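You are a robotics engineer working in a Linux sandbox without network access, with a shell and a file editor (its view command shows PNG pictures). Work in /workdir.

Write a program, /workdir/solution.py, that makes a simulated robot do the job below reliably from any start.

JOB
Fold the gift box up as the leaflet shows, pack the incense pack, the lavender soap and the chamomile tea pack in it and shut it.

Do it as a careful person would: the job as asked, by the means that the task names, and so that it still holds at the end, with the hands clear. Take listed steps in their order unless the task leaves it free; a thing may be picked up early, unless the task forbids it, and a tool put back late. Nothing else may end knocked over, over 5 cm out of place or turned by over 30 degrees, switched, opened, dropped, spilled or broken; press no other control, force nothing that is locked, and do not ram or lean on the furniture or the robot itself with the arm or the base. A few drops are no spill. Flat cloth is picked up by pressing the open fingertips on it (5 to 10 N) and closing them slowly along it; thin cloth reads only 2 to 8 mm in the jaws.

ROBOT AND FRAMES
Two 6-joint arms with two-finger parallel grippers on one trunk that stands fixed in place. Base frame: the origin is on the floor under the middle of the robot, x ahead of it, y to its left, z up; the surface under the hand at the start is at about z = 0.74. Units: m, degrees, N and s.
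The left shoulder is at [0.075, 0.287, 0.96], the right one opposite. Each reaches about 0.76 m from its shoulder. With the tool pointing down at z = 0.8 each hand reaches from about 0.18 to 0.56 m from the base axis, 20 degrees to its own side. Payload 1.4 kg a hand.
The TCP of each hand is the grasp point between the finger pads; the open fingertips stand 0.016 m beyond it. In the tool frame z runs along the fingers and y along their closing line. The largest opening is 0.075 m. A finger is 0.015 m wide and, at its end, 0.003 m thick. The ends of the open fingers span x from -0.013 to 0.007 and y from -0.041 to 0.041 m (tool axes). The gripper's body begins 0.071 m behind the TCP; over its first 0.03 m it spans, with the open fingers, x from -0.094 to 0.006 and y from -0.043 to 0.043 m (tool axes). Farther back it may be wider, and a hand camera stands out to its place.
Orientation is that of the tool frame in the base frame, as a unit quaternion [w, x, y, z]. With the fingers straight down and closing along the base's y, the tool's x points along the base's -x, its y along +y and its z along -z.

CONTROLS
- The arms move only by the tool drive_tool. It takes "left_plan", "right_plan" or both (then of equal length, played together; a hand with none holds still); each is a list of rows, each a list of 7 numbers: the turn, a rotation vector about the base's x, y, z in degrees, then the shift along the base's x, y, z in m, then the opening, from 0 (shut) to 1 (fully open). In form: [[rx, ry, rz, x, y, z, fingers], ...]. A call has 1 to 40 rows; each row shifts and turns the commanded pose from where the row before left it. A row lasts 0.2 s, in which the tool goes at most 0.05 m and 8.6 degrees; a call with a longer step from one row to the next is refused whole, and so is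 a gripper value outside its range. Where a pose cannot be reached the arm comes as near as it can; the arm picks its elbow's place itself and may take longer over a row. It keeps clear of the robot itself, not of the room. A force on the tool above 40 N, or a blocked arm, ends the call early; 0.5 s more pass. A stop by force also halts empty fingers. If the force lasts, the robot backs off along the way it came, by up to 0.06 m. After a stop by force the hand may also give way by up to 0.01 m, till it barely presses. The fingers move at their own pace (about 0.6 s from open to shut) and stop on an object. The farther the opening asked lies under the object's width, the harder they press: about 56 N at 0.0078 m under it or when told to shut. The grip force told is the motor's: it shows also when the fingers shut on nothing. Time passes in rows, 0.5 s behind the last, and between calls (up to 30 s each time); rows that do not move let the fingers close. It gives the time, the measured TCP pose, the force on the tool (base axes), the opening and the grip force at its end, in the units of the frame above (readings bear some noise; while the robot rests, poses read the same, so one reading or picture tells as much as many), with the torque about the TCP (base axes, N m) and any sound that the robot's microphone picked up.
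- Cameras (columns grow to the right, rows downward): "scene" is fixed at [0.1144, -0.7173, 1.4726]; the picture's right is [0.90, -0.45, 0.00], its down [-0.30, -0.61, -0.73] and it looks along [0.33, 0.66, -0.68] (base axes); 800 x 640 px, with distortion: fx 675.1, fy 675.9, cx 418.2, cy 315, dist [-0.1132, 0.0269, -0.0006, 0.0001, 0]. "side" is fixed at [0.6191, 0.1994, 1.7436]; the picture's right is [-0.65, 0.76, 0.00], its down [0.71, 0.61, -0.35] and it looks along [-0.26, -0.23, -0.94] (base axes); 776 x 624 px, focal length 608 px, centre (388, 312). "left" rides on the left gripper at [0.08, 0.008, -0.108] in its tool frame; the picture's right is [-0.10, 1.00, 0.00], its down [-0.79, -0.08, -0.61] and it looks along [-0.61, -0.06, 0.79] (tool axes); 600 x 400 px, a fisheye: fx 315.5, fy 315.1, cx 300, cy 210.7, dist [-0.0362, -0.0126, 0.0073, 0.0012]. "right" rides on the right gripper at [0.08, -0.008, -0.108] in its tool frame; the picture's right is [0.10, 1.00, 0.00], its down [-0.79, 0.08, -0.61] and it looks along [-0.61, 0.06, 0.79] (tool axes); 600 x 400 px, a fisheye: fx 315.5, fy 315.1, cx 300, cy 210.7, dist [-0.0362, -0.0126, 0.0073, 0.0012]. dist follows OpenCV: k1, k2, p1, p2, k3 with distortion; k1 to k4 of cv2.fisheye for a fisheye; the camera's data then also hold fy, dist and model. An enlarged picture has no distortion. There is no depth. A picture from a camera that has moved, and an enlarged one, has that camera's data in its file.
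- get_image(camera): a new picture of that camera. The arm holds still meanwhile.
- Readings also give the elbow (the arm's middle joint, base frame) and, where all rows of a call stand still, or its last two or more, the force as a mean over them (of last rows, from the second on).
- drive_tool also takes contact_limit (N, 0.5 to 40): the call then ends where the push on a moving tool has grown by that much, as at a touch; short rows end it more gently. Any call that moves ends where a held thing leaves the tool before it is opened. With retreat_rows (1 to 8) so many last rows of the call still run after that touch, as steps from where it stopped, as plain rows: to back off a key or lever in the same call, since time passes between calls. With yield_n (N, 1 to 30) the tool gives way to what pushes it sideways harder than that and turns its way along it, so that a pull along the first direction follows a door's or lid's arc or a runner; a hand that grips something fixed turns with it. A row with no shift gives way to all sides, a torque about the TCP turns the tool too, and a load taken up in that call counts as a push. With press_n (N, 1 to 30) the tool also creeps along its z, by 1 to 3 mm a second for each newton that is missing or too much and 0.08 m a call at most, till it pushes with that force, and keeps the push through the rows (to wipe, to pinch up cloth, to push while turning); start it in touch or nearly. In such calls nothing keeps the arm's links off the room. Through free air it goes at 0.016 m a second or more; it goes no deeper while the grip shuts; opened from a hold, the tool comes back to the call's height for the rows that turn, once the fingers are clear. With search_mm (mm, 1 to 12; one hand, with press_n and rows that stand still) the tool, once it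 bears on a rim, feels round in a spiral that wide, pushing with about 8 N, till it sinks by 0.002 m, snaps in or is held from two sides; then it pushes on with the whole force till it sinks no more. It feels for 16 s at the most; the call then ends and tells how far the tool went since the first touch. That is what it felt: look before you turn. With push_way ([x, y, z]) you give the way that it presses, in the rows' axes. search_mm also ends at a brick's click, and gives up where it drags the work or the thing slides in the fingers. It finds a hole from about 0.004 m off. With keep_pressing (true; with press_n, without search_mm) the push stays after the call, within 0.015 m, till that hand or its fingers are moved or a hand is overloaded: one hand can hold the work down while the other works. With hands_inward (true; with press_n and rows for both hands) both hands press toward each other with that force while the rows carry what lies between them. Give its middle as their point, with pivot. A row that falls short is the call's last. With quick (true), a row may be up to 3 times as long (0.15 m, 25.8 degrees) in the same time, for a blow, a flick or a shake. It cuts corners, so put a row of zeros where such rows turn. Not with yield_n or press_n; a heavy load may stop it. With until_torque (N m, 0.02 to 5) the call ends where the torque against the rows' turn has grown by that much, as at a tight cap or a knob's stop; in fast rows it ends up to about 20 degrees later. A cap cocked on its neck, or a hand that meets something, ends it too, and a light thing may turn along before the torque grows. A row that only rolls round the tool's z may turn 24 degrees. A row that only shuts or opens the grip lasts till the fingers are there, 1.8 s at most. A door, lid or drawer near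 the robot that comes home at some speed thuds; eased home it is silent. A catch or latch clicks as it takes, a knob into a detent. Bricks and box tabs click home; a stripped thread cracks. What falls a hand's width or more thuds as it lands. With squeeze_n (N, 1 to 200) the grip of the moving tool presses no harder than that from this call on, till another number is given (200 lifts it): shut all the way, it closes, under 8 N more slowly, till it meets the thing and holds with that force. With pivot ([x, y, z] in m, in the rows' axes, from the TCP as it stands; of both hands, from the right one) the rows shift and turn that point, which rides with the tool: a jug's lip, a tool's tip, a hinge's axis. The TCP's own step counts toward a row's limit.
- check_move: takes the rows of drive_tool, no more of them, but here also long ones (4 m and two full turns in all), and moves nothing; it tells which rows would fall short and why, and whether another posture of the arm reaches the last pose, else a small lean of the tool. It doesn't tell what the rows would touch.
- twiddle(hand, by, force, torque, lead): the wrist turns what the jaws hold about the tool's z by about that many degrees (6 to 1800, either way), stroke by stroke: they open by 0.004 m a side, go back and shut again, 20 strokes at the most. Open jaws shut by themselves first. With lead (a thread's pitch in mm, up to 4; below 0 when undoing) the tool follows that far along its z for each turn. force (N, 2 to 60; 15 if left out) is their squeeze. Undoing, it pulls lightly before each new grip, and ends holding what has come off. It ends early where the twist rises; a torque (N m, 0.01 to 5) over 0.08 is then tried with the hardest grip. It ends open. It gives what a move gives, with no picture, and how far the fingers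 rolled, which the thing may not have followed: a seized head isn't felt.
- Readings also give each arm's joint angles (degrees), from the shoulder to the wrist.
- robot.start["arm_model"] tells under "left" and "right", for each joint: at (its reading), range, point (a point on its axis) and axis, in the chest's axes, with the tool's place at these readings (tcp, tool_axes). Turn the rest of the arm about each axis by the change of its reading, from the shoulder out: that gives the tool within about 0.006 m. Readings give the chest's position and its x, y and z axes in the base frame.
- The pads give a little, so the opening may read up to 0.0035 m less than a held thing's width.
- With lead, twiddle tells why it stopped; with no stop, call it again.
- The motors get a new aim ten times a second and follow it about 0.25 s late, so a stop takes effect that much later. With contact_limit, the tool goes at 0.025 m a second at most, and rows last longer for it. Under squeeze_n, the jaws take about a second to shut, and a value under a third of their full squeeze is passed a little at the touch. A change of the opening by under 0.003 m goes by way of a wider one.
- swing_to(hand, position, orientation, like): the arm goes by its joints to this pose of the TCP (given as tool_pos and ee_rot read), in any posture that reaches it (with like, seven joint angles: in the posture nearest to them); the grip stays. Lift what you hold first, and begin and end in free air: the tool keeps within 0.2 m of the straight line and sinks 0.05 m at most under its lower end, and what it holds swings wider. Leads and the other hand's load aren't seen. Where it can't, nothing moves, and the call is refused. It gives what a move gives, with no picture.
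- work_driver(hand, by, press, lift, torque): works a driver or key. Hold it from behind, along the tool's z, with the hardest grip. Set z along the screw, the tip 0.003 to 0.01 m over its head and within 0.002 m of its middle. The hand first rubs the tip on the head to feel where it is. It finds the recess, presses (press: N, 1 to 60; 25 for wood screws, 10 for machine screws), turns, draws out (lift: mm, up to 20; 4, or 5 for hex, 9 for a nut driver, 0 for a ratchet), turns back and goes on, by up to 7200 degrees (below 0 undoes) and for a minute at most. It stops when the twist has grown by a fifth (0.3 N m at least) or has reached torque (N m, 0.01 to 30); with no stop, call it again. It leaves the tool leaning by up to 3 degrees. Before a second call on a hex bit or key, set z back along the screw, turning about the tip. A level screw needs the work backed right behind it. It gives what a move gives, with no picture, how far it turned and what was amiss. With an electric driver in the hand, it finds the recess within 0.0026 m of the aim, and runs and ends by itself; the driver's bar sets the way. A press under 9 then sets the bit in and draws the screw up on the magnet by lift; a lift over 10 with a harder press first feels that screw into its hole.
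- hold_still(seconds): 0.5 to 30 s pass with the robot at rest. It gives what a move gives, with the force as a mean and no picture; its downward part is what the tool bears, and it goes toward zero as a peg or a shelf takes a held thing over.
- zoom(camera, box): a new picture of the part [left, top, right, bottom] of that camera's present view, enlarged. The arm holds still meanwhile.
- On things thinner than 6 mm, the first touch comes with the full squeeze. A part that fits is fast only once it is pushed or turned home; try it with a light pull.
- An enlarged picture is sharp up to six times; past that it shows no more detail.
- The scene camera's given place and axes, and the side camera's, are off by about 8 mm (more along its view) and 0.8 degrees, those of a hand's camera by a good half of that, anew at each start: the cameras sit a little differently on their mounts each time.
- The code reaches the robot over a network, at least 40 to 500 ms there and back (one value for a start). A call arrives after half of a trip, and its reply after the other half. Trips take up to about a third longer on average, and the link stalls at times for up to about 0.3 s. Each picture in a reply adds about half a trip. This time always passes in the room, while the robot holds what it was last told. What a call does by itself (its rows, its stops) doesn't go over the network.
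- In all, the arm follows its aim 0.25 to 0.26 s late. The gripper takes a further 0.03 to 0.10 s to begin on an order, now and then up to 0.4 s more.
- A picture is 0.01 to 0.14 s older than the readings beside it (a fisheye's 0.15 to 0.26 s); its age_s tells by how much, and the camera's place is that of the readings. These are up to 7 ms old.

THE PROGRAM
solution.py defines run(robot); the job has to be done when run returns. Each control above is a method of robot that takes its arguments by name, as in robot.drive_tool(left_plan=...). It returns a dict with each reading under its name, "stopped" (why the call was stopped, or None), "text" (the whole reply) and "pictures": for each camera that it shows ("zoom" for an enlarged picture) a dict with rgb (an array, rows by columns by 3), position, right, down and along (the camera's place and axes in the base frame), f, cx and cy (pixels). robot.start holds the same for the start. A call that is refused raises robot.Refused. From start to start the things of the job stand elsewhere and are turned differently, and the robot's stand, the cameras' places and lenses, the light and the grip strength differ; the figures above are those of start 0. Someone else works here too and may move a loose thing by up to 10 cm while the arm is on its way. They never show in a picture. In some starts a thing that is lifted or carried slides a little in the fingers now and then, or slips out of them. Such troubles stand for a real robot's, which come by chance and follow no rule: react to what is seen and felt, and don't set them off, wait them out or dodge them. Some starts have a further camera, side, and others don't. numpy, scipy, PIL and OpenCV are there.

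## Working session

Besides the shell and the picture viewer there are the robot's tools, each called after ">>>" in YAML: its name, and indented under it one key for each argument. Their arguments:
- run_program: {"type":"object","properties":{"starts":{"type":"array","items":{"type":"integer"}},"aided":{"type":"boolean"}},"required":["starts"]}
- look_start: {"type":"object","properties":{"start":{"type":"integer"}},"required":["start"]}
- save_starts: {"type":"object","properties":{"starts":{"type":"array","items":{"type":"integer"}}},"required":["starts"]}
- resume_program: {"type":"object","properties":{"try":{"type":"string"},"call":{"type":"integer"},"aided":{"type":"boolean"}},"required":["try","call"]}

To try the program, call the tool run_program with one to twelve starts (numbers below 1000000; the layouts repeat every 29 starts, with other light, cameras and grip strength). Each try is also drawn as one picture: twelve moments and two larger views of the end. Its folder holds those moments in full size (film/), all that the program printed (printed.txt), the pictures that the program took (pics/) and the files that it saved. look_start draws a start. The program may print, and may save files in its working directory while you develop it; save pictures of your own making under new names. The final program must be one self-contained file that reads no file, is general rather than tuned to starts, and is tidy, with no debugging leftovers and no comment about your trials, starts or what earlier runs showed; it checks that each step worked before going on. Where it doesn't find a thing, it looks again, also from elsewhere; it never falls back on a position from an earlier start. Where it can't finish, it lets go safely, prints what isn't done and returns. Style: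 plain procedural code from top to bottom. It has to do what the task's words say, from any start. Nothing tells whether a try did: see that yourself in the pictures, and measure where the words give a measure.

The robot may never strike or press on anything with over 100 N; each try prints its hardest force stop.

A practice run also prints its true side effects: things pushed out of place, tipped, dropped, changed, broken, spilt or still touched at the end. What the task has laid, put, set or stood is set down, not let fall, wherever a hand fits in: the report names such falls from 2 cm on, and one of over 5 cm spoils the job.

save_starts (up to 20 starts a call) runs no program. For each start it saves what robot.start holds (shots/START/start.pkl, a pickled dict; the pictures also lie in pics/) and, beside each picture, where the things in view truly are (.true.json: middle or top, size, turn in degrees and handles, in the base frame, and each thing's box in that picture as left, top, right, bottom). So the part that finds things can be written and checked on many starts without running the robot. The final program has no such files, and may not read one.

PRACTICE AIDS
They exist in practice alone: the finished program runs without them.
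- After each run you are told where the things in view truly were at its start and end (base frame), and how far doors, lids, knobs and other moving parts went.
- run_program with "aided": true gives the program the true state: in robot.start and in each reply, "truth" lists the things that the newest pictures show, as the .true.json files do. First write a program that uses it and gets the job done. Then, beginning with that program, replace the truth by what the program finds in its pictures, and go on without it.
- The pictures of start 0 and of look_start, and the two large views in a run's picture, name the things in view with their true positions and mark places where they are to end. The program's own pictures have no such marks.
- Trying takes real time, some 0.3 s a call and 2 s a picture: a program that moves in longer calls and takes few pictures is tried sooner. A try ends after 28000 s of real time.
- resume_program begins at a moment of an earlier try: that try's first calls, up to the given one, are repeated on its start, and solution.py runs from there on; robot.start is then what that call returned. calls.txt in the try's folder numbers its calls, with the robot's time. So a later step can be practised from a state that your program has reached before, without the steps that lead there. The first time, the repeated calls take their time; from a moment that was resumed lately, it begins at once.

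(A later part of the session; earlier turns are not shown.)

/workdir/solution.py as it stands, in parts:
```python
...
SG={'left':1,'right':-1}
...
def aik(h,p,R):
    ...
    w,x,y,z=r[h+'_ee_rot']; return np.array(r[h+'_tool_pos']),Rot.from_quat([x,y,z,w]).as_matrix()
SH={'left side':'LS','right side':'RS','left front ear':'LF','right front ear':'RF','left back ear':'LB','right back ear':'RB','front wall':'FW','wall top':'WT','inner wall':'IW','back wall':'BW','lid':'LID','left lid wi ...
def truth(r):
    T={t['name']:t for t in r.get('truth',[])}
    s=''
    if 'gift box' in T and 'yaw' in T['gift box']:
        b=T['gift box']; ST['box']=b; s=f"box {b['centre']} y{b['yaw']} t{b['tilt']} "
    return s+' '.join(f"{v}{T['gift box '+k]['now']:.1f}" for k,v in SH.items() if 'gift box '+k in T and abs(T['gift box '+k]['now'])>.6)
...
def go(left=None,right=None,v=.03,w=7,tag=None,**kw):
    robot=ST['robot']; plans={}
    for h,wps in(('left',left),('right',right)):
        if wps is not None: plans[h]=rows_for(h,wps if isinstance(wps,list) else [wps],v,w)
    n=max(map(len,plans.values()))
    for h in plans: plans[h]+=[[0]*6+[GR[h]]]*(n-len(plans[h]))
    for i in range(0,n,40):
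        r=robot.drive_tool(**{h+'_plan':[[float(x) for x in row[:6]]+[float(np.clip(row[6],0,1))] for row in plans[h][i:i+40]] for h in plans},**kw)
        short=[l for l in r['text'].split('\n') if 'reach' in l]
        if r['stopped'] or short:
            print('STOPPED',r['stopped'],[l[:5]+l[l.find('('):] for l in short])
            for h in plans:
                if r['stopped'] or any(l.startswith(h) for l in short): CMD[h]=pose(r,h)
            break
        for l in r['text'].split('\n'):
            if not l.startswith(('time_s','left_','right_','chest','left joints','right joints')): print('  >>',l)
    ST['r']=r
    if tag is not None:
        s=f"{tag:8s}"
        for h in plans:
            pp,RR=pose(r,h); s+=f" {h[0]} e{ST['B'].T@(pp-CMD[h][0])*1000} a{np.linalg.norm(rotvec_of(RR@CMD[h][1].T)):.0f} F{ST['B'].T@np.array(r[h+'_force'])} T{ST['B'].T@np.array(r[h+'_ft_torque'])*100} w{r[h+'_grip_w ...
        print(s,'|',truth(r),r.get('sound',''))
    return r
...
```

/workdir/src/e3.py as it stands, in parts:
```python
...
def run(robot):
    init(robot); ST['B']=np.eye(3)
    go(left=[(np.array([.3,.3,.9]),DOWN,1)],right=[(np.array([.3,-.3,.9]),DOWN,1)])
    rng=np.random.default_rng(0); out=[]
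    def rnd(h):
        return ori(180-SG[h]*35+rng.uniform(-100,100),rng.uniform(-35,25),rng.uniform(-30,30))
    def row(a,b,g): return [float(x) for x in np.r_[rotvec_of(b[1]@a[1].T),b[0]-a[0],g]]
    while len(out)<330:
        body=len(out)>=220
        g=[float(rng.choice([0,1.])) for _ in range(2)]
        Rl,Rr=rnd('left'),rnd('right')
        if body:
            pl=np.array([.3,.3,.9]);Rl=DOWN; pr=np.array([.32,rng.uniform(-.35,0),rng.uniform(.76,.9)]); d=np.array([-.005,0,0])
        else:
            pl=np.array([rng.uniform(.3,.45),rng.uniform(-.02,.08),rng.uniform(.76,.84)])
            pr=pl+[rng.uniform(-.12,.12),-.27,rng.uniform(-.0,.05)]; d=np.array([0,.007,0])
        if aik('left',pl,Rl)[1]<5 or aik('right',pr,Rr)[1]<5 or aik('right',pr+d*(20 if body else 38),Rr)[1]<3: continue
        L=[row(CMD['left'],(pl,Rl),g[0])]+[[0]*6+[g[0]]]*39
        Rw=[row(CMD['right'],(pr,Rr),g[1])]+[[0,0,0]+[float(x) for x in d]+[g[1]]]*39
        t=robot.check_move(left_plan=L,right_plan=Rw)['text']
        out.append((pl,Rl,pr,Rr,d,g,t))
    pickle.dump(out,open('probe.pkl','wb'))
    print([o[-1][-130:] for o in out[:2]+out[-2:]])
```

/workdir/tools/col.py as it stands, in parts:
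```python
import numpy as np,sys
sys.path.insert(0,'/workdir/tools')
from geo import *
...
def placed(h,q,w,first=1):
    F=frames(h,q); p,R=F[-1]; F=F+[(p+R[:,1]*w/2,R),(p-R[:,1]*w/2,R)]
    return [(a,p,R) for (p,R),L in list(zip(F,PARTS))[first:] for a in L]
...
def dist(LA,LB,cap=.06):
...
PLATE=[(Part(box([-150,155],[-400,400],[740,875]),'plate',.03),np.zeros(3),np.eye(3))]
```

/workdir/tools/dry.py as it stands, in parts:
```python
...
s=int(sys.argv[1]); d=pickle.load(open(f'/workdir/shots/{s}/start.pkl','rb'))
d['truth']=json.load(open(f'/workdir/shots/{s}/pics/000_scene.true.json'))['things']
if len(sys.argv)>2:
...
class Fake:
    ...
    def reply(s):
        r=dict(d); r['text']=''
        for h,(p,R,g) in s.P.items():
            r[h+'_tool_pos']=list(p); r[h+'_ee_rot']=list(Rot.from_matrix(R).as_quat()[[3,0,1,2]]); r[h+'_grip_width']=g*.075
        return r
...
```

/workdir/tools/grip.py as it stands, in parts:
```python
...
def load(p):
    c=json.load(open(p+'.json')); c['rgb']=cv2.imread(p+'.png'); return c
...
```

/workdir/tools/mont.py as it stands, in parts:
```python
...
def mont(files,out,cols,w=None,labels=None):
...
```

View /workdir/v/a.jpg

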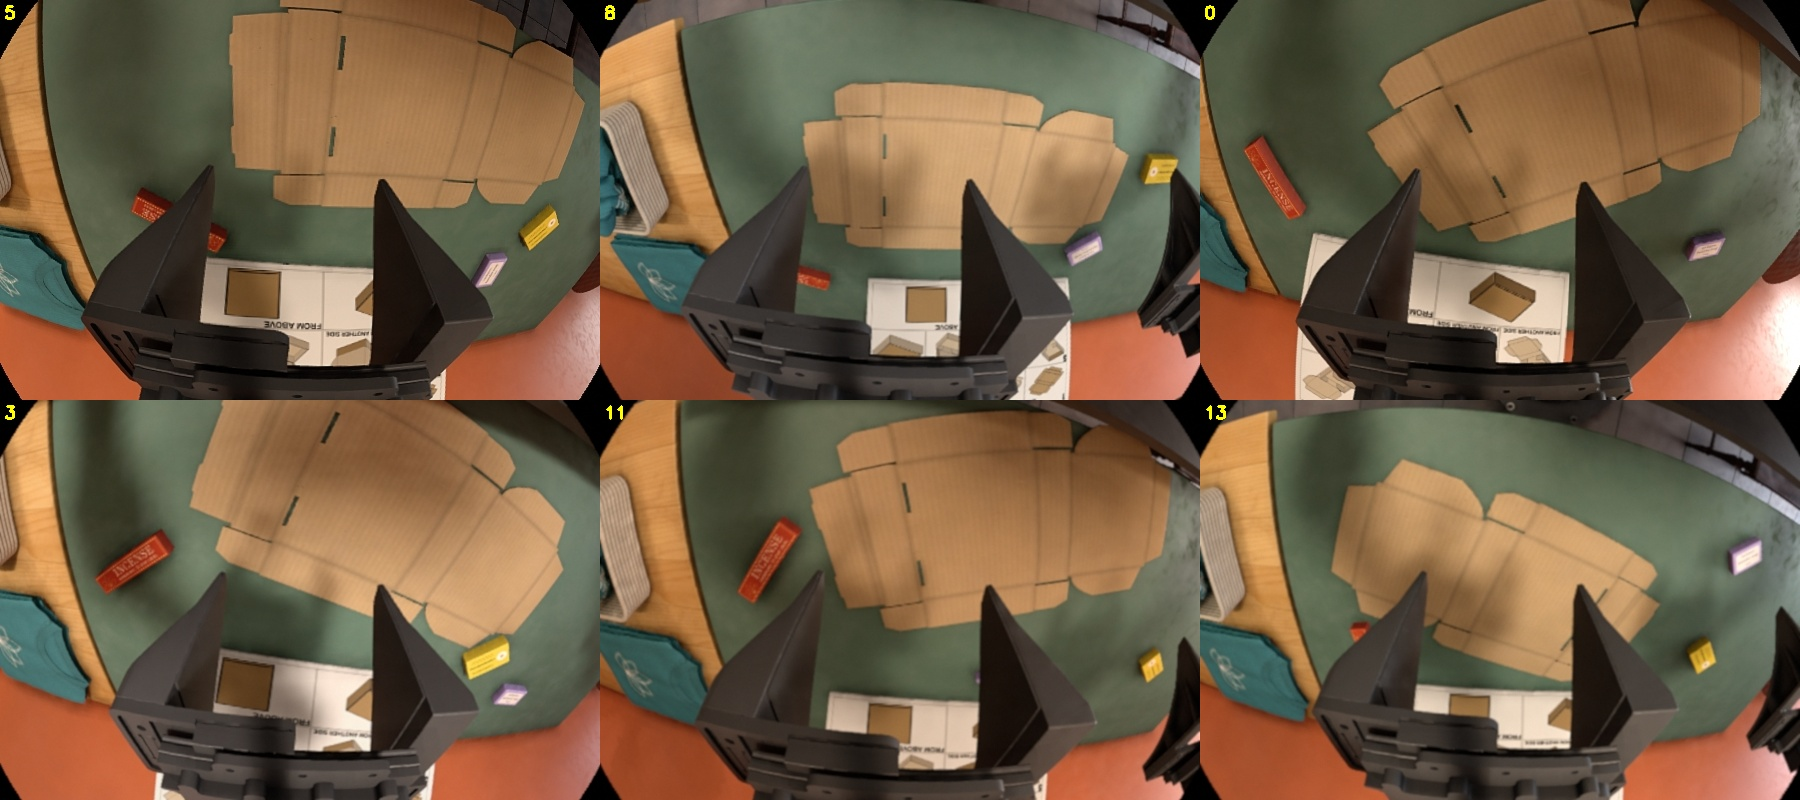

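```bash
mkdir -p /workdir/w && cd /workdir && cat > src/base.py <<'EOF'
import cv2
import numpy as np
from scipy.optimize import least_squares
from scipy.spatial.transform import Rotation

TABLE = 740.0
CARD = 2.8
X, Y, Z = np.eye(3)


def turn(vector):
    """Rotation matrix of a rotation vector in degrees."""
    return Rotation.from_rotvec(np.radians(vector)).as_matrix()


def turn_of(R):
    return np.degrees(Rotation.from_matrix(R).as_rotvec())


def unit(v):
    return v / np.linalg.norm(v, axis=-1, keepdims=True)


def both_halves(half):
    """Outline of a panel that is symmetric in X, from its half at X > 0."""
    return half + [(-x, y) for x, y in half[::-1]]


# name: (parent, point on the crease, axis about which it folds up, outline in the flat blank)
PANELS = {
    'floor': (None, (0, 0), Z, both_halves([(91.6, -81.5), (91.6, 81.5)])),
    'front': ('floor', (0, -81.5), -X, both_halves([(93.2, -129.6), (93.2, -81.5)])),
    'top': ('front', (0, -129.6), -X, both_halves([(89, -136.5), (89, -129.6)])),
    'inner': ('top', (0, -136.5), -X, both_halves([(86.3, -183.3), (89, -136.5)])),
    'back': ('floor', (0, 81.5), X, both_halves([(92, 81.5), (92, 129.6)])),
    'lid': ('back', (0, 129.6), X, both_halves([(87.2, 129.6), (87.2, 282.5)])),
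    'flap': ('lid', (0, 282.5), X, both_halves([(82.5, 282.5), (71, 324)])),
}
for s, tag in ((1, '+'), (-1, '-')):
    for name, parent, point, axis, outline in (
            ('side', 'floor', (91.6, 0), -s * Y, [(91.6, -79), (139.8, -79), (139.8, 79), (91.6, 79)]),
            ('ear', 'side' + tag, (0, -78.3), -X, [(95, -78.3), (95, -138.5), (128.3, -138.5), (138, -118), (138, -78.3)]),
            ('rear', 'side' + tag, (0, 78.3), X, [(95, 78.3), (138, 78.3), (138, 114.5), (128.3, 134), (95, 134)]),
            ('tab', 'inner', (0, 0), Z, [(33, -183.3), (33, -186.3), (68, -186.3), (68, -183.3)]),
            ('wing', 'lid', (87.2, 0), -s * Y, [(87.2, 137), (96, 139), (103, 144), (115, 160), (127.7, 180.5), (127.7, 262), (87.2, 277)])):
        PANELS[name + tag] = (parent, (s * point[0], point[1]), axis, [(s * x, y) for x, y in outline][::s])


def panel_frames(angles):
    """For each panel (R, t), which carry a point of the flat blank to its place in the box frame."""
    frames = {None: (np.eye(3), np.array([0, 0, CARD / 2]))}
    for name, (parent, point, axis, _) in PANELS.items():
        R, t = frames[parent]
        fold = turn(axis * angles[name]) if angles.get(name) else np.eye(3)
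        point = np.array([*point, 0.0])
        frames[name] = (R @ fold, t + R @ (point - fold @ point))
    return frames


def project(cam, P):
    """Pixels of points given in the camera's own axes."""
    x, y, z = P.T
    if cam.get('model') == 'fisheye':
        r = np.hypot(x, y) + 1e-9
        t = np.arctan2(r, z)
        k = np.polyval([*cam['dist'][::-1], 1], np.minimum(t * t, 2)) * t / r
        x, y = k * x, k * y
    else:
        x, y = x / np.maximum(z, 1), y / np.maximum(z, 1)
        if 'dist' in cam:
            k1, k2, p1, p2, k3 = cam['dist']
            r2 = np.minimum(x * x + y * y, 1.2)
            k = 1 + k1 * r2 + k2 * r2 ** 2 + k3 * r2 ** 3
            x, y = x * k + 2 * p1 * x * y + p2 * (r2 + 2 * x * x), y * k + p1 * (r2 + 2 * y * y) + 2 * p2 * x * y
    return np.stack([cam['f'] * x + cam['cx'], cam.get('fy', cam['f']) * y + cam['cy']], -1)


def camera_pose(cam):
    A = Rotation.from_matrix(np.array([cam['right'], cam['down'], cam['along']]).T).as_matrix()
    return np.array(cam['position']) * 1000, A


def tool_pose(reply, hand):
    w, x, y, z = reply[hand + '_ee_rot']
    return np.array(reply[hand + '_tool_pos']) * 1000, Rotation.from_quat([x, y, z, w]).as_matrix()


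def sample(image, uv):
    uv = uv.astype(np.float32)
    return cv2.remap(image, uv[..., 0], uv[..., 1], cv2.INTER_LINEAR, borderMode=cv2.BORDER_REPLICATE)
EOF
cat > w/f1.py <<'EOF'
exec(open('src/base.py').read())
import pickle,sys
sys.path.insert(0,'tools'); from mont import mont
ims=[]
for s in (5,8,11,3):
  d=pickle.load(open(f'shots/{s}/start.pkl','rb'))
  for h in('right',):
    cam=d['pictures'][h]; c,A=camera_pose(cam); p,R=tool_pose(d,h); w=d[h+'_grip_width']*1000
    print(s,h,(R.T@(c-p)).round(1),(R.T@A).round(3).T.tolist(),cam['f'],cam['cx'],cam['cy'],w)
    im=cv2.resize(cam['rgb'][...,::-1],None,fx=5,fy=5,interpolation=cv2.INTER_CUBIC)
    im=(255*(im/255.)**.6).astype(np.uint8)
    for k in(1,-1):
        for L in ([(6.5,0,16),(-5.5,0,16),(-26,0,-3),(-47,0,-25),(-67,0,-37)],[(6.5,0,16),(6.5,2.3,16),(6.5,6.5,-11),(6.5,24,-55)],[(6.5,0,16),(6.5,0,-55)]):
            P=np.array([(x,k*(w/2+y),z) for x,y,z in L]); uv=project(cam,(p+P@R.T-c)@A)
            cv2.polylines(im,[((uv+.5)*5).astype(np.int32)],False,(0,255,255),1)
    ims.append(im[700:1500,750:2250])
mont(ims,'v/a.jpg',2,900)
EOF
python3 w/f1.py
```

```text
5 right [  79.3   -7.5 -108.5] [[0.098, 0.995, 0.001], [-0.789, 0.078, -0.61], [-0.607, 0.059, 0.792]] 315.5 300.0 210.7 75.0
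8 right [  80.5   -7.6 -108.1] [[0.099, 0.995, -0.001], [-0.786, 0.077, -0.613], [-0.61, 0.061, 0.79]] 315.5 300.0 210.7 75.0
11 right [  80.3   -8.3 -108.7] [[0.097, 0.995, 0.001], [-0.787, 0.078, -0.612], [-0.609, 0.058, 0.791]] 315.5 300.0 210.7 74.89999999999999
3 right [  79.3   -9.  -108.1] [[0.099, 0.995, 0.001], [-0.787, 0.079, -0.612], [-0.609, 0.06, 0.791]] 315.5 300.0 210.7 74.89999999999999
```

View /workdir/v/a.jpg

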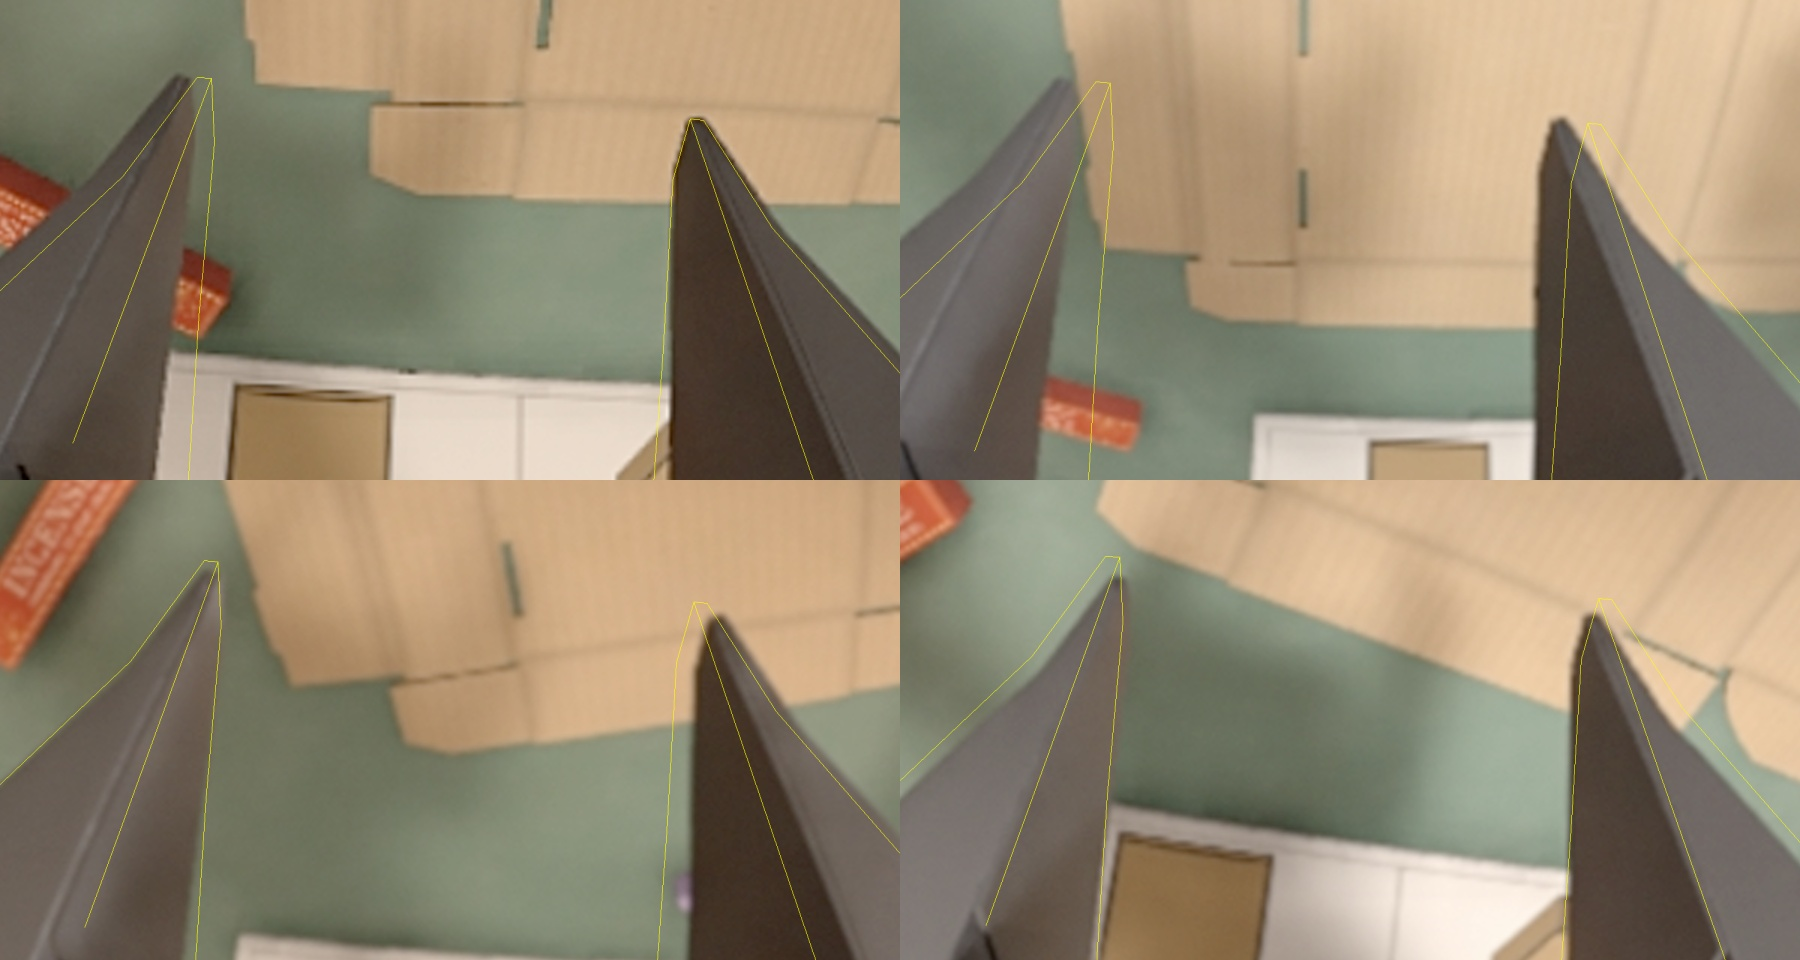

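```bash
cd /workdir && cat > src/vis.py <<'EOF'


# ---------------------------------------------------------------- seeing

def finger_outline(side, width, reach=1.0):
    """Points round the tip of one finger, as the hand camera sees it against the background (tool axes)."""
    corners = np.array([(-20, 0, 2.6), (-5.5, 0, 16), (6.5, 0, 16), (6.5, 2.3, 16), (6.5, 6.0, -5)])
    P = np.vstack([np.linspace(a, b, n, endpoint=False) for a, b, n in zip(corners, corners[1:], (14, 12, 4, 24))])
    return P * [1, side, 1] + [0, side * width / 2, 0]


def calibrate_mount(cam, reply, hand):
    """The hand camera's true place and axes on the tool, from where the open fingertips show in its picture."""
    (c, A), (p, R) = camera_pose(cam), tool_pose(reply, hand)
    c, A = R.T @ (c - p), R.T @ A
    light = np.log(cv2.GaussianBlur(cam['rgb'].astype(np.float32).sum(2), (0, 0), 0.6) + 30)
    steps = np.arange(-16, 16.1, 0.25)
    shifts = np.stack(np.meshgrid(steps, steps), -1).reshape(-1, 1, 2)
    tips, seen, contrast = [], [], []
    for side in (1, -1):
        P = finger_outline(side, reply[hand + '_grip_width'] * 1000)
        uv = project(cam, (P - c) @ A)
        out = unit(np.gradient(uv, axis=0))[:, ::-1] * [side, -side]
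        score = np.minimum(sample(light, uv + shifts + out) - sample(light, uv + shifts - out), 0.8).mean(1)
        tips.append(P[22:34].mean(0))
        seen.append(project(cam, (tips[-1][None] - c) @ A)[0] + shifts[score.argmax(), 0])
        contrast.append(score.max())

    def misfit(x):
        return np.r_[(project(cam, (tips - c - x[:3]) @ turn(x[3:]) @ A) - seen).ravel() / 0.3, x[:3] / 4, x[3:] / 0.3]
    x = least_squares(misfit, np.zeros(6)).x
    return c + x[:3], turn(-x[3:]) @ A, min(contrast)


def edge_points(spacing=6.0):
    """Points along the cut edges of the blank: their panel, place, direction and outward normal."""
    rows = []
    for k, (_, _, _, outline) in enumerate(PANELS.values()):
        for a, b in zip(np.array(outline), np.roll(outline, -1, 0)):
            d = unit(b - a)
            n = max(1, int(np.linalg.norm(b - a) / spacing))
            for f in (np.arange(n) + 0.5) / n:
                point, out = a + f * (b - a), np.array([d[1], -d[0]])
                if not any(cv2.pointPolygonTest(np.float32(other[3]), tuple(point + 0.5 * out), False) > 0 for other in PANELS.values()):
                    rows.append([k, *point, 0, *d, 0, *out, 0])
    rows = np.array(rows)
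    return rows[:, 0].astype(int), rows[:, 1:4], rows[:, 4:7], rows[:, 7:10]


EDGE_PANEL, EDGE_POINT, EDGE_ALONG, EDGE_OUT = edge_points()


def stacked(frames):
    return np.array([frames[n][0] for n in PANELS]), np.array([frames[n][1] for n in PANELS])


def panels_on_rays(frames, eye, P, skip):
    """Whether a panel lies in front of each point P, and whether one lies behind it, as seen from the eye."""
    before, behind = np.zeros((2, len(P)), bool)
    for k, (name, (_, _, _, outline)) in enumerate(PANELS.items()):
        R, t = frames[name]
        a, b = (eye - t) @ R, (P - t) @ R
        corners = np.array(outline)
        sides = np.roll(corners, -1, 0) - corners
        for level in (-CARD / 2, CARD / 2):
            f = (a[2] - level) / (a[2] - b[:, 2] + 1e-9)
            d = (a + f[:, None] * (b - a))[:, None, :2] - corners
            hit = (sides[:, 0] * d[..., 1] - sides[:, 1] * d[..., 0] >= 0).all(1) & (skip != k) & (f > 0)
            before |= hit & (f < 1)
            behind |= hit & (f >= 1)
    return before, behind


def visible_edges(cam, eye, A, angles):
    """The edge points that the camera sees: index, place in the flat blank, pixel, outward direction, card behind."""
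    frames = panel_frames(angles)
    Rs, ts = stacked(frames)
    R, t = Rs[EDGE_PANEL], ts[EDGE_PANEL]
    view = np.einsum('nji,nj->ni', R, eye - t) - EDGE_POINT
    rim = -np.sign(view[:, 2]) * np.sign((view * EDGE_OUT).sum(1))
    flat = EDGE_POINT + rim[:, None] * Z * CARD / 2
    P = np.einsum('nij,nj->ni', R, flat) + t
    away = unit(np.cross(EDGE_ALONG, view))
    away *= np.sign((away * EDGE_OUT).sum(1))[:, None]
    away = np.einsum('nij,nj->ni', R, away)
    uv = project(cam, (P - eye) @ A)
    along = project(cam, (P + np.einsum('nij,nj->ni', R, EDGE_ALONG) - eye) @ A) - uv
    out = unit(along)[:, ::-1] * [1, -1]
    out *= np.sign(((project(cam, (P + away - eye) @ A) - uv) * out).sum(1))[:, None]
    hidden, _ = panels_on_rays(frames, eye, P - 0.7 * away, EDGE_PANEL)
    crowded = np.logical_or(*panels_on_rays(frames, eye, P + 2.5 * away, EDGE_PANEL))
    height, width = cam['rgb'].shape[:2]
    keep = ~hidden & ((P - eye) @ A[:, 2] > 20) & (uv > 4).all(1) & (uv < [width - 5, height - 5]).all(1)
    return np.nonzero(keep)[0], flat[keep], uv[keep], out[keep], crowded[keep]


def brownness(cam):
    """About 1 on card, about -1 on the cloth, and near 0 on whatever is grey or dark."""
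    rgb = cv2.GaussianBlur(cam['rgb'].astype(np.float32), (0, 0), 0.7)
    r, g, b = np.moveaxis(rgb, 2, 0)
    return np.clip((r - g) / (r + g + 25) / 0.13, -1.5, 1.5), rgb


def find_edges(cam, uv, out, crowded, reach):
    """How far along `out` the picture shows each edge, and how plainly."""
    if 'brown' not in cam:
        cam['brown'], cam['soft'] = brownness(cam)
    steps = np.arange(-reach - 3, reach + 3.1, 0.5)
    line = uv[:, None] + steps[:, None] * out[:, None]
    brown, rgb = sample(cam['brown'], line), sample(cam['soft'], line)
    inside, outside = brown[:, :-12], brown[:, 12:]
    plain = np.clip(np.minimum(inside - 0.2, -outside - 0.1) * 4, 0, 1)
    red = rgb[..., 0] - rgb[..., 1]
    slope = (red[:, 5:-7] - red[:, 7:-5]) / (rgb[:, :-12, 0] + 20)
    score = slope * plain * ~crowded[:, None] * np.exp(-0.5 * (steps[6:-6] / reach) ** 2)
    k = np.clip(score.argmax(1), 1, score.shape[1] - 2)
    a, b, c = (slope[np.arange(len(k)), k + j] for j in (-1, 0, 1))
    fine = np.clip((a - c) / (2 * (a - 2 * b + c) - 1e-9), -1, 1)
    return steps[6:-6][k] + fine / 2, np.clip(score.max(1) / 0.04, 0, 1)


def fit_view(cam, eye, A, angles, free, slack, reaches=(20, 10, 5, 3)):
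    """Fits the camera's pose in the box frame, and the creases in `free` (name: expected error), to the picture.
    slack: expected error of the pose, as a shift (mm) and a turn (degrees) about the point slack[2]."""
    names = list(free)
    sigma = np.r_[np.ones(3) * slack[0], np.ones(3) * slack[1], [free[n] for n in names]]
    x = np.zeros(len(sigma))

    def state(x):
        R = turn(x[3:6])
        return R @ (eye - slack[2]) + slack[2] + x[:3], R @ A, {**angles, **{n: angles.get(n, 0) + v for n, v in zip(names, x[6:])}}
    for reach in reaches:
        index, flat, uv, out, crowded = visible_edges(cam, *state(x))
        if len(index) < 10:
            return None
        offset, weight = find_edges(cam, uv, out, crowded, reach)
        goal = (uv * out).sum(1) + offset

        def misfit(x):
            e, B, a = state(x)
            Rs, ts = stacked(panel_frames(a))
            P = np.einsum('nij,nj->ni', Rs[EDGE_PANEL[index]], flat) + ts[EDGE_PANEL[index]]
            return (project(cam, (P - e) @ B) * out).sum(1) - goal
        J = np.array([misfit(x + d) - misfit(x - d) for d in np.eye(len(x)) * 0.05]).T / 0.1
        for scale in np.geomspace(reach, max(reach / 8, 0.5), 6):
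            r = misfit(x)
            w = weight / (1 + (r / scale) ** 2) ** 2 / (2 + scale ** 2)
            H = J.T @ (J * w[:, None]) + np.diag(sigma ** -2.0)
            x = x - np.linalg.solve(H, J.T @ (w * r) + x / sigma ** 2)
    r = misfit(x)
    good = (weight > 0.5) & (abs(r) < 1.2)
    spread = np.sqrt(np.diag(np.linalg.inv(H)))
    e, B, a = state(x)
    return dict(eye=e, A=B, angles=a, spread=spread, good=int(good.sum()), seen=int((weight > 0.5).sum()), rms=float(np.sqrt((r[good] ** 2).mean())) if good.any() else 9,
                debug=(uv, out, offset, weight, crowded, index, r))
EOF
cat > w/f2.py <<'EOF'
exec(open('src/base.py').read()+open('src/vis.py').read())
import pickle,sys,json,time
sys.path.insert(0,'tools'); from mont import mont
np.set_printoptions(suppress=True,precision=1,linewidth=200)
D={'left':[],'right':[]}; ims=[]; RES=[]
for s in list(range(20))+list(range(29,49)):
  d=pickle.load(open(f'shots/{s}/start.pkl','rb')); b=json.load(open(f'shots/{s}/pics/000_scene.true.json'))['things'][0]
  o=np.array(b['centre'][:2]+[.74])*1000; B=turn([0,0,b['yaw']])
  for h in('right','left'):
    cam=d['pictures'][h]; c,A,k=calibrate_mount(cam,d,h); p,R=tool_pose(d,h)
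    c0,A0=camera_pose(cam); D[h].append([*(c-R.T@(c0-p)),k])
    t=time.time(); f=fit_view(cam,B.T@(p+R@c-o),B.T@R@A,{},{},(8,3,B.T@(p-o)),(30,15,8,4,3))
    Rt=B@f['A']@A.T; pt=B@f['eye']+o-Rt@c
    if s<8: print(s,h,f['good'],f['seen'],round(f['rms'],2),'dp',pt-p,'dR',turn_of(Rt@R.T),'sd',f['spread'],round(time.time()-t,2))
    uv,out,off,w,cr,idx,r=f['debug']; dist=np.linalg.norm(EDGE_POINT[idx]-f['eye'],axis=1)
    if f['good']>80: RES+=[(i,-rr*dd/315) for i,rr,ww,dd in zip(idx,r,w,dist) if ww>.5]
for h in D:
    a=np.array(D[h]); ok=a[:,3]>.3; print(h,ok.sum(),a[ok].mean(0),a[ok].std(0))
RES=np.array(RES); names=list(PANELS)
seg={}
for i,v in RES: i=int(i); seg.setdefault((names[EDGE_PANEL[i]].rstrip('+-'),abs(round(EDGE_OUT[i,0],1)),round(EDGE_OUT[i,1],1)),[]).append(v)
print({k:(len(v),round(float(np.median(v)),2)) for k,v in seg.items()}.__repr__().replace('np.float64',''))
EOF
python3 w/f2.py
```

```text
0 right 119 119 0.31 dp [-2.7  4.7  3.4] dR [ 2.7 -2.8  4.7] sd [2.4 3.  2.6 0.4 0.7 0.3] 0.17
0 left 123 124 0.33 dp [1.1 0.  0.1] dR [ 0.3 -2.9  2.2] sd [3.6 3.3 2.2 0.5 0.5 0.3] 0.17
1 right 101 101 0.34 dp [-1.9 -2.   2.3] dR [ 2.3  2.5 -4.2] sd [3.4 2.4 1.8 0.4 0.8 0.3] 0.17
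1 left 147 152 0.31 dp [-0.8 -3.8  2.1] dR [-0.4 -1.4  0.4] sd [2.1 1.9 1.8 0.4 0.4 0.2] 0.17
2 right 138 138 0.28 dp [-3.3  7.6  2.5] dR [ 2.7 -1.8 -2.4] sd [3.5 2.5 2.2 0.4 0.7 0.2] 0.1
2 left 59 62 0.36 dp [-1.1  5.4 -0.6] dR [ 4.2 -1.5 -0.3] sd [5.5 3.9 7.  0.7 1.1 0.5] 0.09
3 right 166 169 0.33 dp [ 0.5 -3.2  1.6] dR [-1.3  0.5  1.6] sd [2.  1.3 1.1 0.2 0.4 0.2] 0.1
3 left 128 130 0.26 dp [-0.2 -2.2  1.1] dR [-1.3  0.5  0.9] sd [1.8 1.9 3.3 0.3 0.3 0.3] 0.1
4 right 176 178 0.33 dp [-2.4  1.4  3.1] dR [1.6 0.1 0.5] sd [0.9 1.2 0.9 0.2 0.2 0.1] 0.14
4 left 165 167 0.33 dp [0.1 4.5 2.5] dR [ 1.6  1.4 -0.4] sd [1.3 2.1 2.1 0.3 0.3 0.2] 0.12
5 right 156 157 0.3 dp [-1.1 -0.1  3.2] dR [3.  0.2 3.7] sd [1.6 1.2 1.6 0.2 0.4 0.1] 0.17
5 left 146 151 0.24 dp [-3.8  4.9  1.7] dR [ 0.1 -1.1 -1.6] sd [2.6 1.1 3.3 0.2 0.4 0.2] 0.17
6 right 136 138 0.29 dp [ 2.5 -4.4  6.3] dR [-3.  -0.4  0.4] sd [2.5 2.  1.1 0.3 0.6 0.2] 0.16
6 left 158 160 0.28 dp [0.2 3.6 3.9] dR [ 0.3  0.8 -0.1] sd [2.1 1.8 1.8 0.3 0.4 0.1] 0.16
7 right 193 195 0.38 dp [-0.4  0.9  3.4] dR [ 1.2 -1.8 -0.2] sd [1.2 1.4 0.8 0.2 0.3 0.1] 0.18
7 left 189 193 0.28 dp [3.7 9.6 1.1] dR [ 3.9 -0.5  0.2] sd [1.7 1.  1.5 0.2 0.4 0.1] 0.11
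left 22 [-1.1  0.5  3.1  0.4] [3.  2.2 4.5 0.1]
right 21 [0.4 0.9 0.8 0.5] [4.2 2.6 3.5 0.1]
{('inner', (1.0), (-0.1)): (669, -0.05), ('inner', (0.0), (-1.0)): (815, -0.04), ('side', (1.0), (-0.0)): (2429, 0.03), ('ear', (0.0), (-1.0)): (497, 0.13), ('ear', (0.9), (-0.4)): (289, -0.01), ('ear', (1.0), (-0.0)): (601, -0.0), ('rear', (1.0), (-0.0)): (549, 0.02), ('rear', (0.0), (1.0)): (369, 0.13), ('tab', (0.0), (-1.0)): (517, -0.11), ('wing', (0.8), (-0.6)): (286, 1.1), ('wing', (0.9), (-0.5)): (388, 0.57), ('wing', (1.0), (-0.0)): (1291, -0.19), ('wing', (0.3), (0.9)): (702, 0.05), ('flap', (1.0), (0.3)): (664, 0.15), ('flap', (0.0), (1.0)): (1085, -0.03), ('rear', (0.9), (0.4)): (277, -0.14), ('lid', (1.0), (-0.0)): (77, 0.92), ('lid', (0.0), (1.0)): (71, 1.8), ('front', (0.0), (-1.0)): (14, 3.65), ('wing', (0.6), (-0.8)): (48, 0.19), ('wing', (0.2), (-1.0)): (9, 0.46), ('tab', (1.0), (-0.0)): (19, 0.76)}
```

```bash
cd /workdir && sed -i 's/\[(87.2, 137), (96, 139), (103, 144), (115, 160), (127.7, 180.5), (127.7, 262), (87.2, 277)\]/[(87.2, 136.5), (96, 138.7), (103.4, 143.4), (116.2, 159.6), (127.5, 180.5), (127.5, 262), (87.2, 277)]/' src/base.py && cat > src/d2.py <<'EOF'

import pickle
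np.set_printoptions(suppress=True,precision=1,linewidth=200)
HANDS=('left','right')
CMD={}; GR={}; FIX={}; MOUNT={}; ST={}; ANG={}
SH={'left side':'side-','right side':'side+','left front ear':'ear-','right front ear':'ear+','left back ear':'rear-','right back ear':'rear+','front wall':'front','wall top':'top','inner wall':'inner','back wall':'back','lid':'lid','left lid wing':'wing-','right lid wing':'wing+','lid flap':'flap'}
TRUE={}
def truth(r):
    T={t['name']:t for t in r.get('truth',[])}; s=''
    if 'gift box' in T and 'yaw' in T['gift box']:
        b=T['gift box']; ST['tb']=b; s=f"box {[round(v*1000) for v in b['centre']]} y{b['yaw']:.0f} t{b['tilt']} "
    now={v:T['gift box '+k]['now'] for k,v in SH.items() if 'gift box '+k in T}
    ch={k:v for k,v in now.items() if abs(v-TRUE.get(k,0))>.7}; TRUE.update(ch); ST['now']=now
    return s+' '.join(f"{k}{v:.1f}" for k,v in ch.items())
def setbox():
    b=ST['tb']; ST['o']=np.array(b['centre'][:2]+[.74])*1000; ST['B']=turn([0,0,b['yaw']])
def W(p): return ST['o']+ST['B']@np.array(p,float)
def ori(yaw,pitch=0,roll=0):
    """box frame. yaw: direction of tool +x (camera side); pitch>0: fingers point toward tool +x; roll>0: toward tool +y"""
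    return turn([0,0,yaw])@np.diag([1.,-1,-1])@turn([0,pitch,0])@turn([-roll,0,0])
def tip(p,R,f=0,g=0,x=0,z=16,w=None):
    """pose (box frame) that puts the pad's end of finger f at p; g: opening mm"""
    return np.array(p,float)-R@np.array([x,f*(g if w is None else w)/2,z]),R,g
def inbox(h,r=None):
    p,R=tool_pose(r or ST['r'],h); dp,dR=FIX[h]
    return ST['B'].T@(p+dp-ST['o']),ST['B'].T@dR@R
def rows_for(h,wps,v,w):
    p0,R0=CMD[h]; g0=GR[h]; rows=[]; dp,dR=FIX[h]
    for wp in wps:
        if isinstance(wp,int): rows+=[[0]*6+[g0/75]]*wp; continue
        if isinstance(wp,float): g0=wp; rows+=[[0]*6+[g0/75]]; continue
        p,R,g=wp; p=W(p)-dp; R=dR.T@ST['B']@R
        d=p-p0; rv=turn_of(R@R0.T)
        n=int(max(1,np.ceil(np.linalg.norm(d)/v-1e-6),np.ceil(np.linalg.norm(rv)/w-1e-6)))
        rows+=[list(rv/n)+list(d/n/1000)+[(g0+(g-g0)*(i+1)/n if g>0 else g)/75] for i in range(n)]
        p0,R0,g0=p,R,g
    CMD[h]=(p0,R0); GR[h]=g0
    return rows
class Abort(Exception): pass
def go(left=None,right=None,v=30,w=7,tag=None,soft=False,**kw):
    robot=ST['robot']; plans={}
    for h,wps in(('left',left),('right',right)):
        if wps is not None: plans[h]=rows_for(h,wps if isinstance(wps,list) else [wps],v,w)
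    n=max(map(len,plans.values())); bad=False; snd=''
    for h in plans: plans[h]+=[[0]*6+[GR[h]/75]]*(n-len(plans[h]))
    for i in range(0,n,40):
        r=robot.drive_tool(**{h+'_plan':[[float(x) for x in row[:6]]+[float(np.clip(row[6],0,1))] for row in plans[h][i:i+40]] for h in plans},**kw)
        short=[l for l in r['text'].split('\n') if 'reach' in l]
        if r['stopped'] or short:
            print('STOPPED',r['stopped'],[l[:5]+l[l.find('('):] for l in short]); bad=True
            for h in plans:
                if r['stopped'] or any(l.startswith(h) for l in short): CMD[h]=tool_pose(r,h)
            break
        for l in r['text'].split('\n'):
            if not l.startswith(('time_s','left_','right_','chest','left joints','right joints')): print('  >>',l)
    ST['r']=r; ST['n']=ST.get('n',0)+1
    t=truth(r) if tag or bad else ''
    if tag or bad:
        s=f"{tag or '':7s}"; Bt=ST['B'].T
        for h in plans:
            pp,RR=tool_pose(r,h); p,R=inbox(h); wd=r[h+'_grip_width']*1000
            s+=f" {h[0]} e{(Bt@(pp-CMD[h][0])).round()} a{np.linalg.norm(turn_of(RR@CMD[h][1].T)):.0f} F{(Bt@np.array(r[h+'_force'])).round()} T{(Bt@np.array(r[h+'_ft_torque'])*100).round()} w{wd:.1f} g{r[h+'_gripper_force']:.0f} tip{(p+16*R[:,2]).round()}".replace('. ',' ').replace('.]',']').replace('  ',' ')
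        print(s,'|',t)
    if bad and not soft: raise Abort()
    return r
def settle(h,pose,tol=1.,n=3):
    """corrects the command until the reading is at the pose"""
    p,R,g=pose; q,Q=p,R
    for _ in range(n):
        a,A=inbox(h); d=p-a; t=turn_of(R@A.T)
        if np.linalg.norm(d)<tol and np.linalg.norm(t)<1: break
        q=q+d; Q=turn(t)@Q; go(**{h:[(q,Q,g),1]})
    return q-p,Q@R.T
def calib(h):
    r=ST['robot'].get_image(camera=h); c,A,k=calibrate_mount(r['pictures'][h],ST['r'],h); MOUNT[h]=(c,A); print('mount',h,c,round(k,2))
def see(h,free={},move=False,slack=(8,3),reaches=(20,10,5,3),save=None,quiet=False):
    """look with the hand camera; corrects FIX (and with move the box's place)"""
    r=ST['robot'].get_image(camera=h); cam=r['pictures'][h]; c,A=MOUNT[h]
    p,R=inbox(h); f=fit_view(cam,p+R@c,R@A,ANG,free,(*slack,p),reaches)
    ST.setdefault('log',[]).append(dict(h=h,cam={k:v for k,v in cam.items() if k not in('brown','soft')},p=p,R=R,mount=MOUNT[h],ang=dict(ANG),true=dict(TRUE),tb=ST['tb'],read={k:v for k,v in ST['r'].items() if k.startswith(h)},fit={k:v for k,v in (f or {}).items() if k!='debug'}))
    if f is None or f['good']<15: print('see failed',f and f['good']); return None
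    R1=f['A']@A.T; p1=f['eye']-R1@c; pr,Rr=tool_pose(ST['r'],h); ANG.update(f['angles'])
    if move:
        yaw=turn_of(R1@R.T)[2]; pb=W(p); ST['B']=ST['B']@turn([0,0,-yaw]); ST['o'][:2]=(pb-ST['B']@p1)[:2]
    FIX[h]=(W(p1)-pr,ST['B']@R1@Rr.T)
    if not quiet: print(f" see {h[0]} {f['good']}/{f['seen']} rms{f['rms']:.2f} d{p1-p} t{turn_of(R1@R.T)} sd{f['spread'][:6]}",{n:round(ANG[n],1) for n in free} or '')
    return f
def zoom(h,box=(170,100,420,260)): ST['robot'].zoom(camera=h,box=list(box))
def look(cam,p,half=150):
    c=ST['cams'][cam]; e,A=camera_pose(c); d=(W(p)-e)@A; u,v=project(c,d[None])[0]; k=c['f']*half/d[2]; H,Wd=c['rgb'].shape[:2]
    return ST['robot'].zoom(camera=cam,box=[int(max(0,u-k)),int(max(0,v-.8*k)),int(min(Wd,u+k)),int(min(H,v+.8*k))])
def init(robot):
    s=robot.start; ST['robot']=robot; ST['cams']=s.get('pictures',{}); ST['r']=s
    for h in HANDS: CMD[h]=tool_pose(s,h); GR[h]=min(75,s[h+'_grip_width']*1000); FIX[h]=(np.zeros(3),np.eye(3))
    truth(s); setbox()
def run(robot):
    init(robot)
    try: main()
    except Abort: print('ABORT')
    finally: pickle.dump(ST.get('log',[]),open('log.pkl','wb'))
def rest(h): return (ST['B'].T@(np.array([270,330 if h=='left' else -330,980.])-ST['o']),ST['B'].T@ori(180),75)
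EOF
cat > mk.sh <<'EOF'
#!/bin/bash
cat src/base.py src/vis.py src/d2.py src/$1.py > solution.py
EOF
cat > tools/dry.py <<'EOF'
import sys,pickle,json,glob,io,contextlib
sys.path.insert(0,'/workdir/tools')
from col import *
s=int(sys.argv[1]); d=pickle.load(open(f'/workdir/shots/{s}/start.pkl','rb'))
d['truth']=json.load(open(f'/workdir/shots/{s}/pics/000_scene.true.json'))['things']
if len(sys.argv)>2:
    b=d['truth'][0]; b['centre']=[float(sys.argv[2]),float(sys.argv[3]),.741]; b['yaw']=float(sys.argv[4])
out=sys.stdout
class Fake:
    class Refused(Exception): pass
    start=d; n=0
    def __init__(s):
        s.P={h:[np.array(d[h+'_tool_pos']),Rot.from_quat(np.array(d[h+'_ee_rot'])[[1,2,3,0]]).as_matrix(),1.] for h in SG}
    def reply(s):
        r=dict(d); r['text']='time_s'; r['stopped']=None
        for h,(p,R,g) in s.P.items():
            r[h+'_tool_pos']=list(p); r[h+'_ee_rot']=list(Rot.from_matrix(R).as_quat()[[3,0,1,2]]); r[h+'_grip_width']=g*.075
        return r
    def drive_tool(s,**kw):
        s.n+=1; n=len(kw.get('left_plan',kw.get('right_plan'))); wa=(1,);wp=(1,);wj=(999,);wt=(1,)
        for i in range(n):
            A={}
            for h in SG:
                P=s.P[h]
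                if h+'_plan' in kw:
                    r=kw[h+'_plan'][i]; P[0]=P[0]+r[3:6]; P[1]=Rot.from_rotvec(np.radians(r[:3])).as_matrix()@P[1]; P[2]=r[6]
                p=P[0].copy(); low=min((p+P[1]@[x,y*P[2],.016])[2] for x in(.0065,-.0055) for y in(.0375,-.0375)); p[2]+=max(0,.74-low)
                q,m=aik(h,p,P[1]); wj=min(wj,(round(m),h,i,q.round().tolist())); A[h]=placed(h,q,P[2]*.075,2)
                wp=min(wp,dist(A[h],PLATE)+(h,i))
                wt=min(wt,min(((a.V@R.T+p)[:,2].min()-.74,a.name,h,i) for a,p,R in A[h] if a.name[0]!='f' or a.name[-1] in'23'))
            wa=min(wa,dist(A['left'],A['right'])+(i,))
        msg=''
        if wj[0]<5: msg+=f' joints {wj}'
        if wa[0]<.018: msg+=f' arms {wa[0]*1000:.0f} {wa[1:]}'
        if wp[0]<.012: msg+=f' plate {wp[0]*1000:.0f} {wp[1:]}'
        if wt[0]<.006: msg+=f' table {wt[0]*1000:.0f} {wt[1:]}'
        if msg: print('call',s.n,'after',buf.getvalue().strip().split('\n')[-1][:8],msg,file=out)
        return s.reply()
    def __getattr__(s,k):
        def f(**kw):
            s.n+=1; return s.reply()
        return f
ns={}; exec(open('/workdir/solution.py').read(),ns); buf=io.StringIO()
ns['see']=lambda *a,**k: None; ns['calib']=lambda h: None; ns['DRY']=True; ns['look']=lambda *a,**k: None
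with contextlib.redirect_stdout(buf): ns['run'](Fake())
print('dry ok',buf.getvalue()[-6:])
EOF
cat > src/g1.py <<'EOF'
DRY=False
def earpinch(h,s,top):
    yaw=270; f=s   # tool y = -X ; inner finger is f=+s
    R=ori(yaw); y=-137.5
    P=tip([s*80,y,25],R,f,66); go(**{h:[tip([s*80,y,80],R,f,66),P,2]}); see(h)
    P=tip([s*84,y,8],R,f,66); go(**{h:[P,1]}); d,D=settle(h,P); see(h); zoom(h)
    go(**{h:[(P[0]+d,D@R,66),1]}); d,D=settle(h,P); R1=D@R
    go(**{h:[tip(d+[s*84,y,-4],R1,f,66),2]},v=4,tag='down'); zoom(h)
    go(**{h:[tip(d+[s*92,y,-6],R1,f,46),1]},v=1.5,tag='slide'); zoom(h)
    r=go(**{h:[0.,3]},tag='pinch'); zoom(h)
    w=r[h+'_grip_width']*1000
    if not DRY and not 30<w<46: raise Abort()
    for a in range(15,top+1,15):
        go(**{h:[tip(d+[s*94,y,-8],turn([0,-s*a,0])@R1,f,0,w=38 if DRY else w),1]},tag=f'roll{a}')
    zoom(h)
    Ra=turn([0,-s*a,0])@R1
    P=tip(d+[s*94,y,2],Ra,f,55,w=38)
    go(**{h:[P,2,(P[0]-40*Ra[:,2],Ra,55),tip([s*94,y,100],R,f,66)]},tag='off')
def main():
    go(left=rest('left'),right=[tip([0,-20,110],ori(200),g=75),2]); calib('right'); see('right')
    earpinch('right',1,60)
    earpinch('right',-1,45)
EOF
./mk.sh g1; python3 tools/dry.py 5
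```

```text
call 32 after roll45    joints (2, 'right', 4, [26.0, 56.0, 81.0, 86.0, 76.0, -76.0])
dry ok 6 t0 
```

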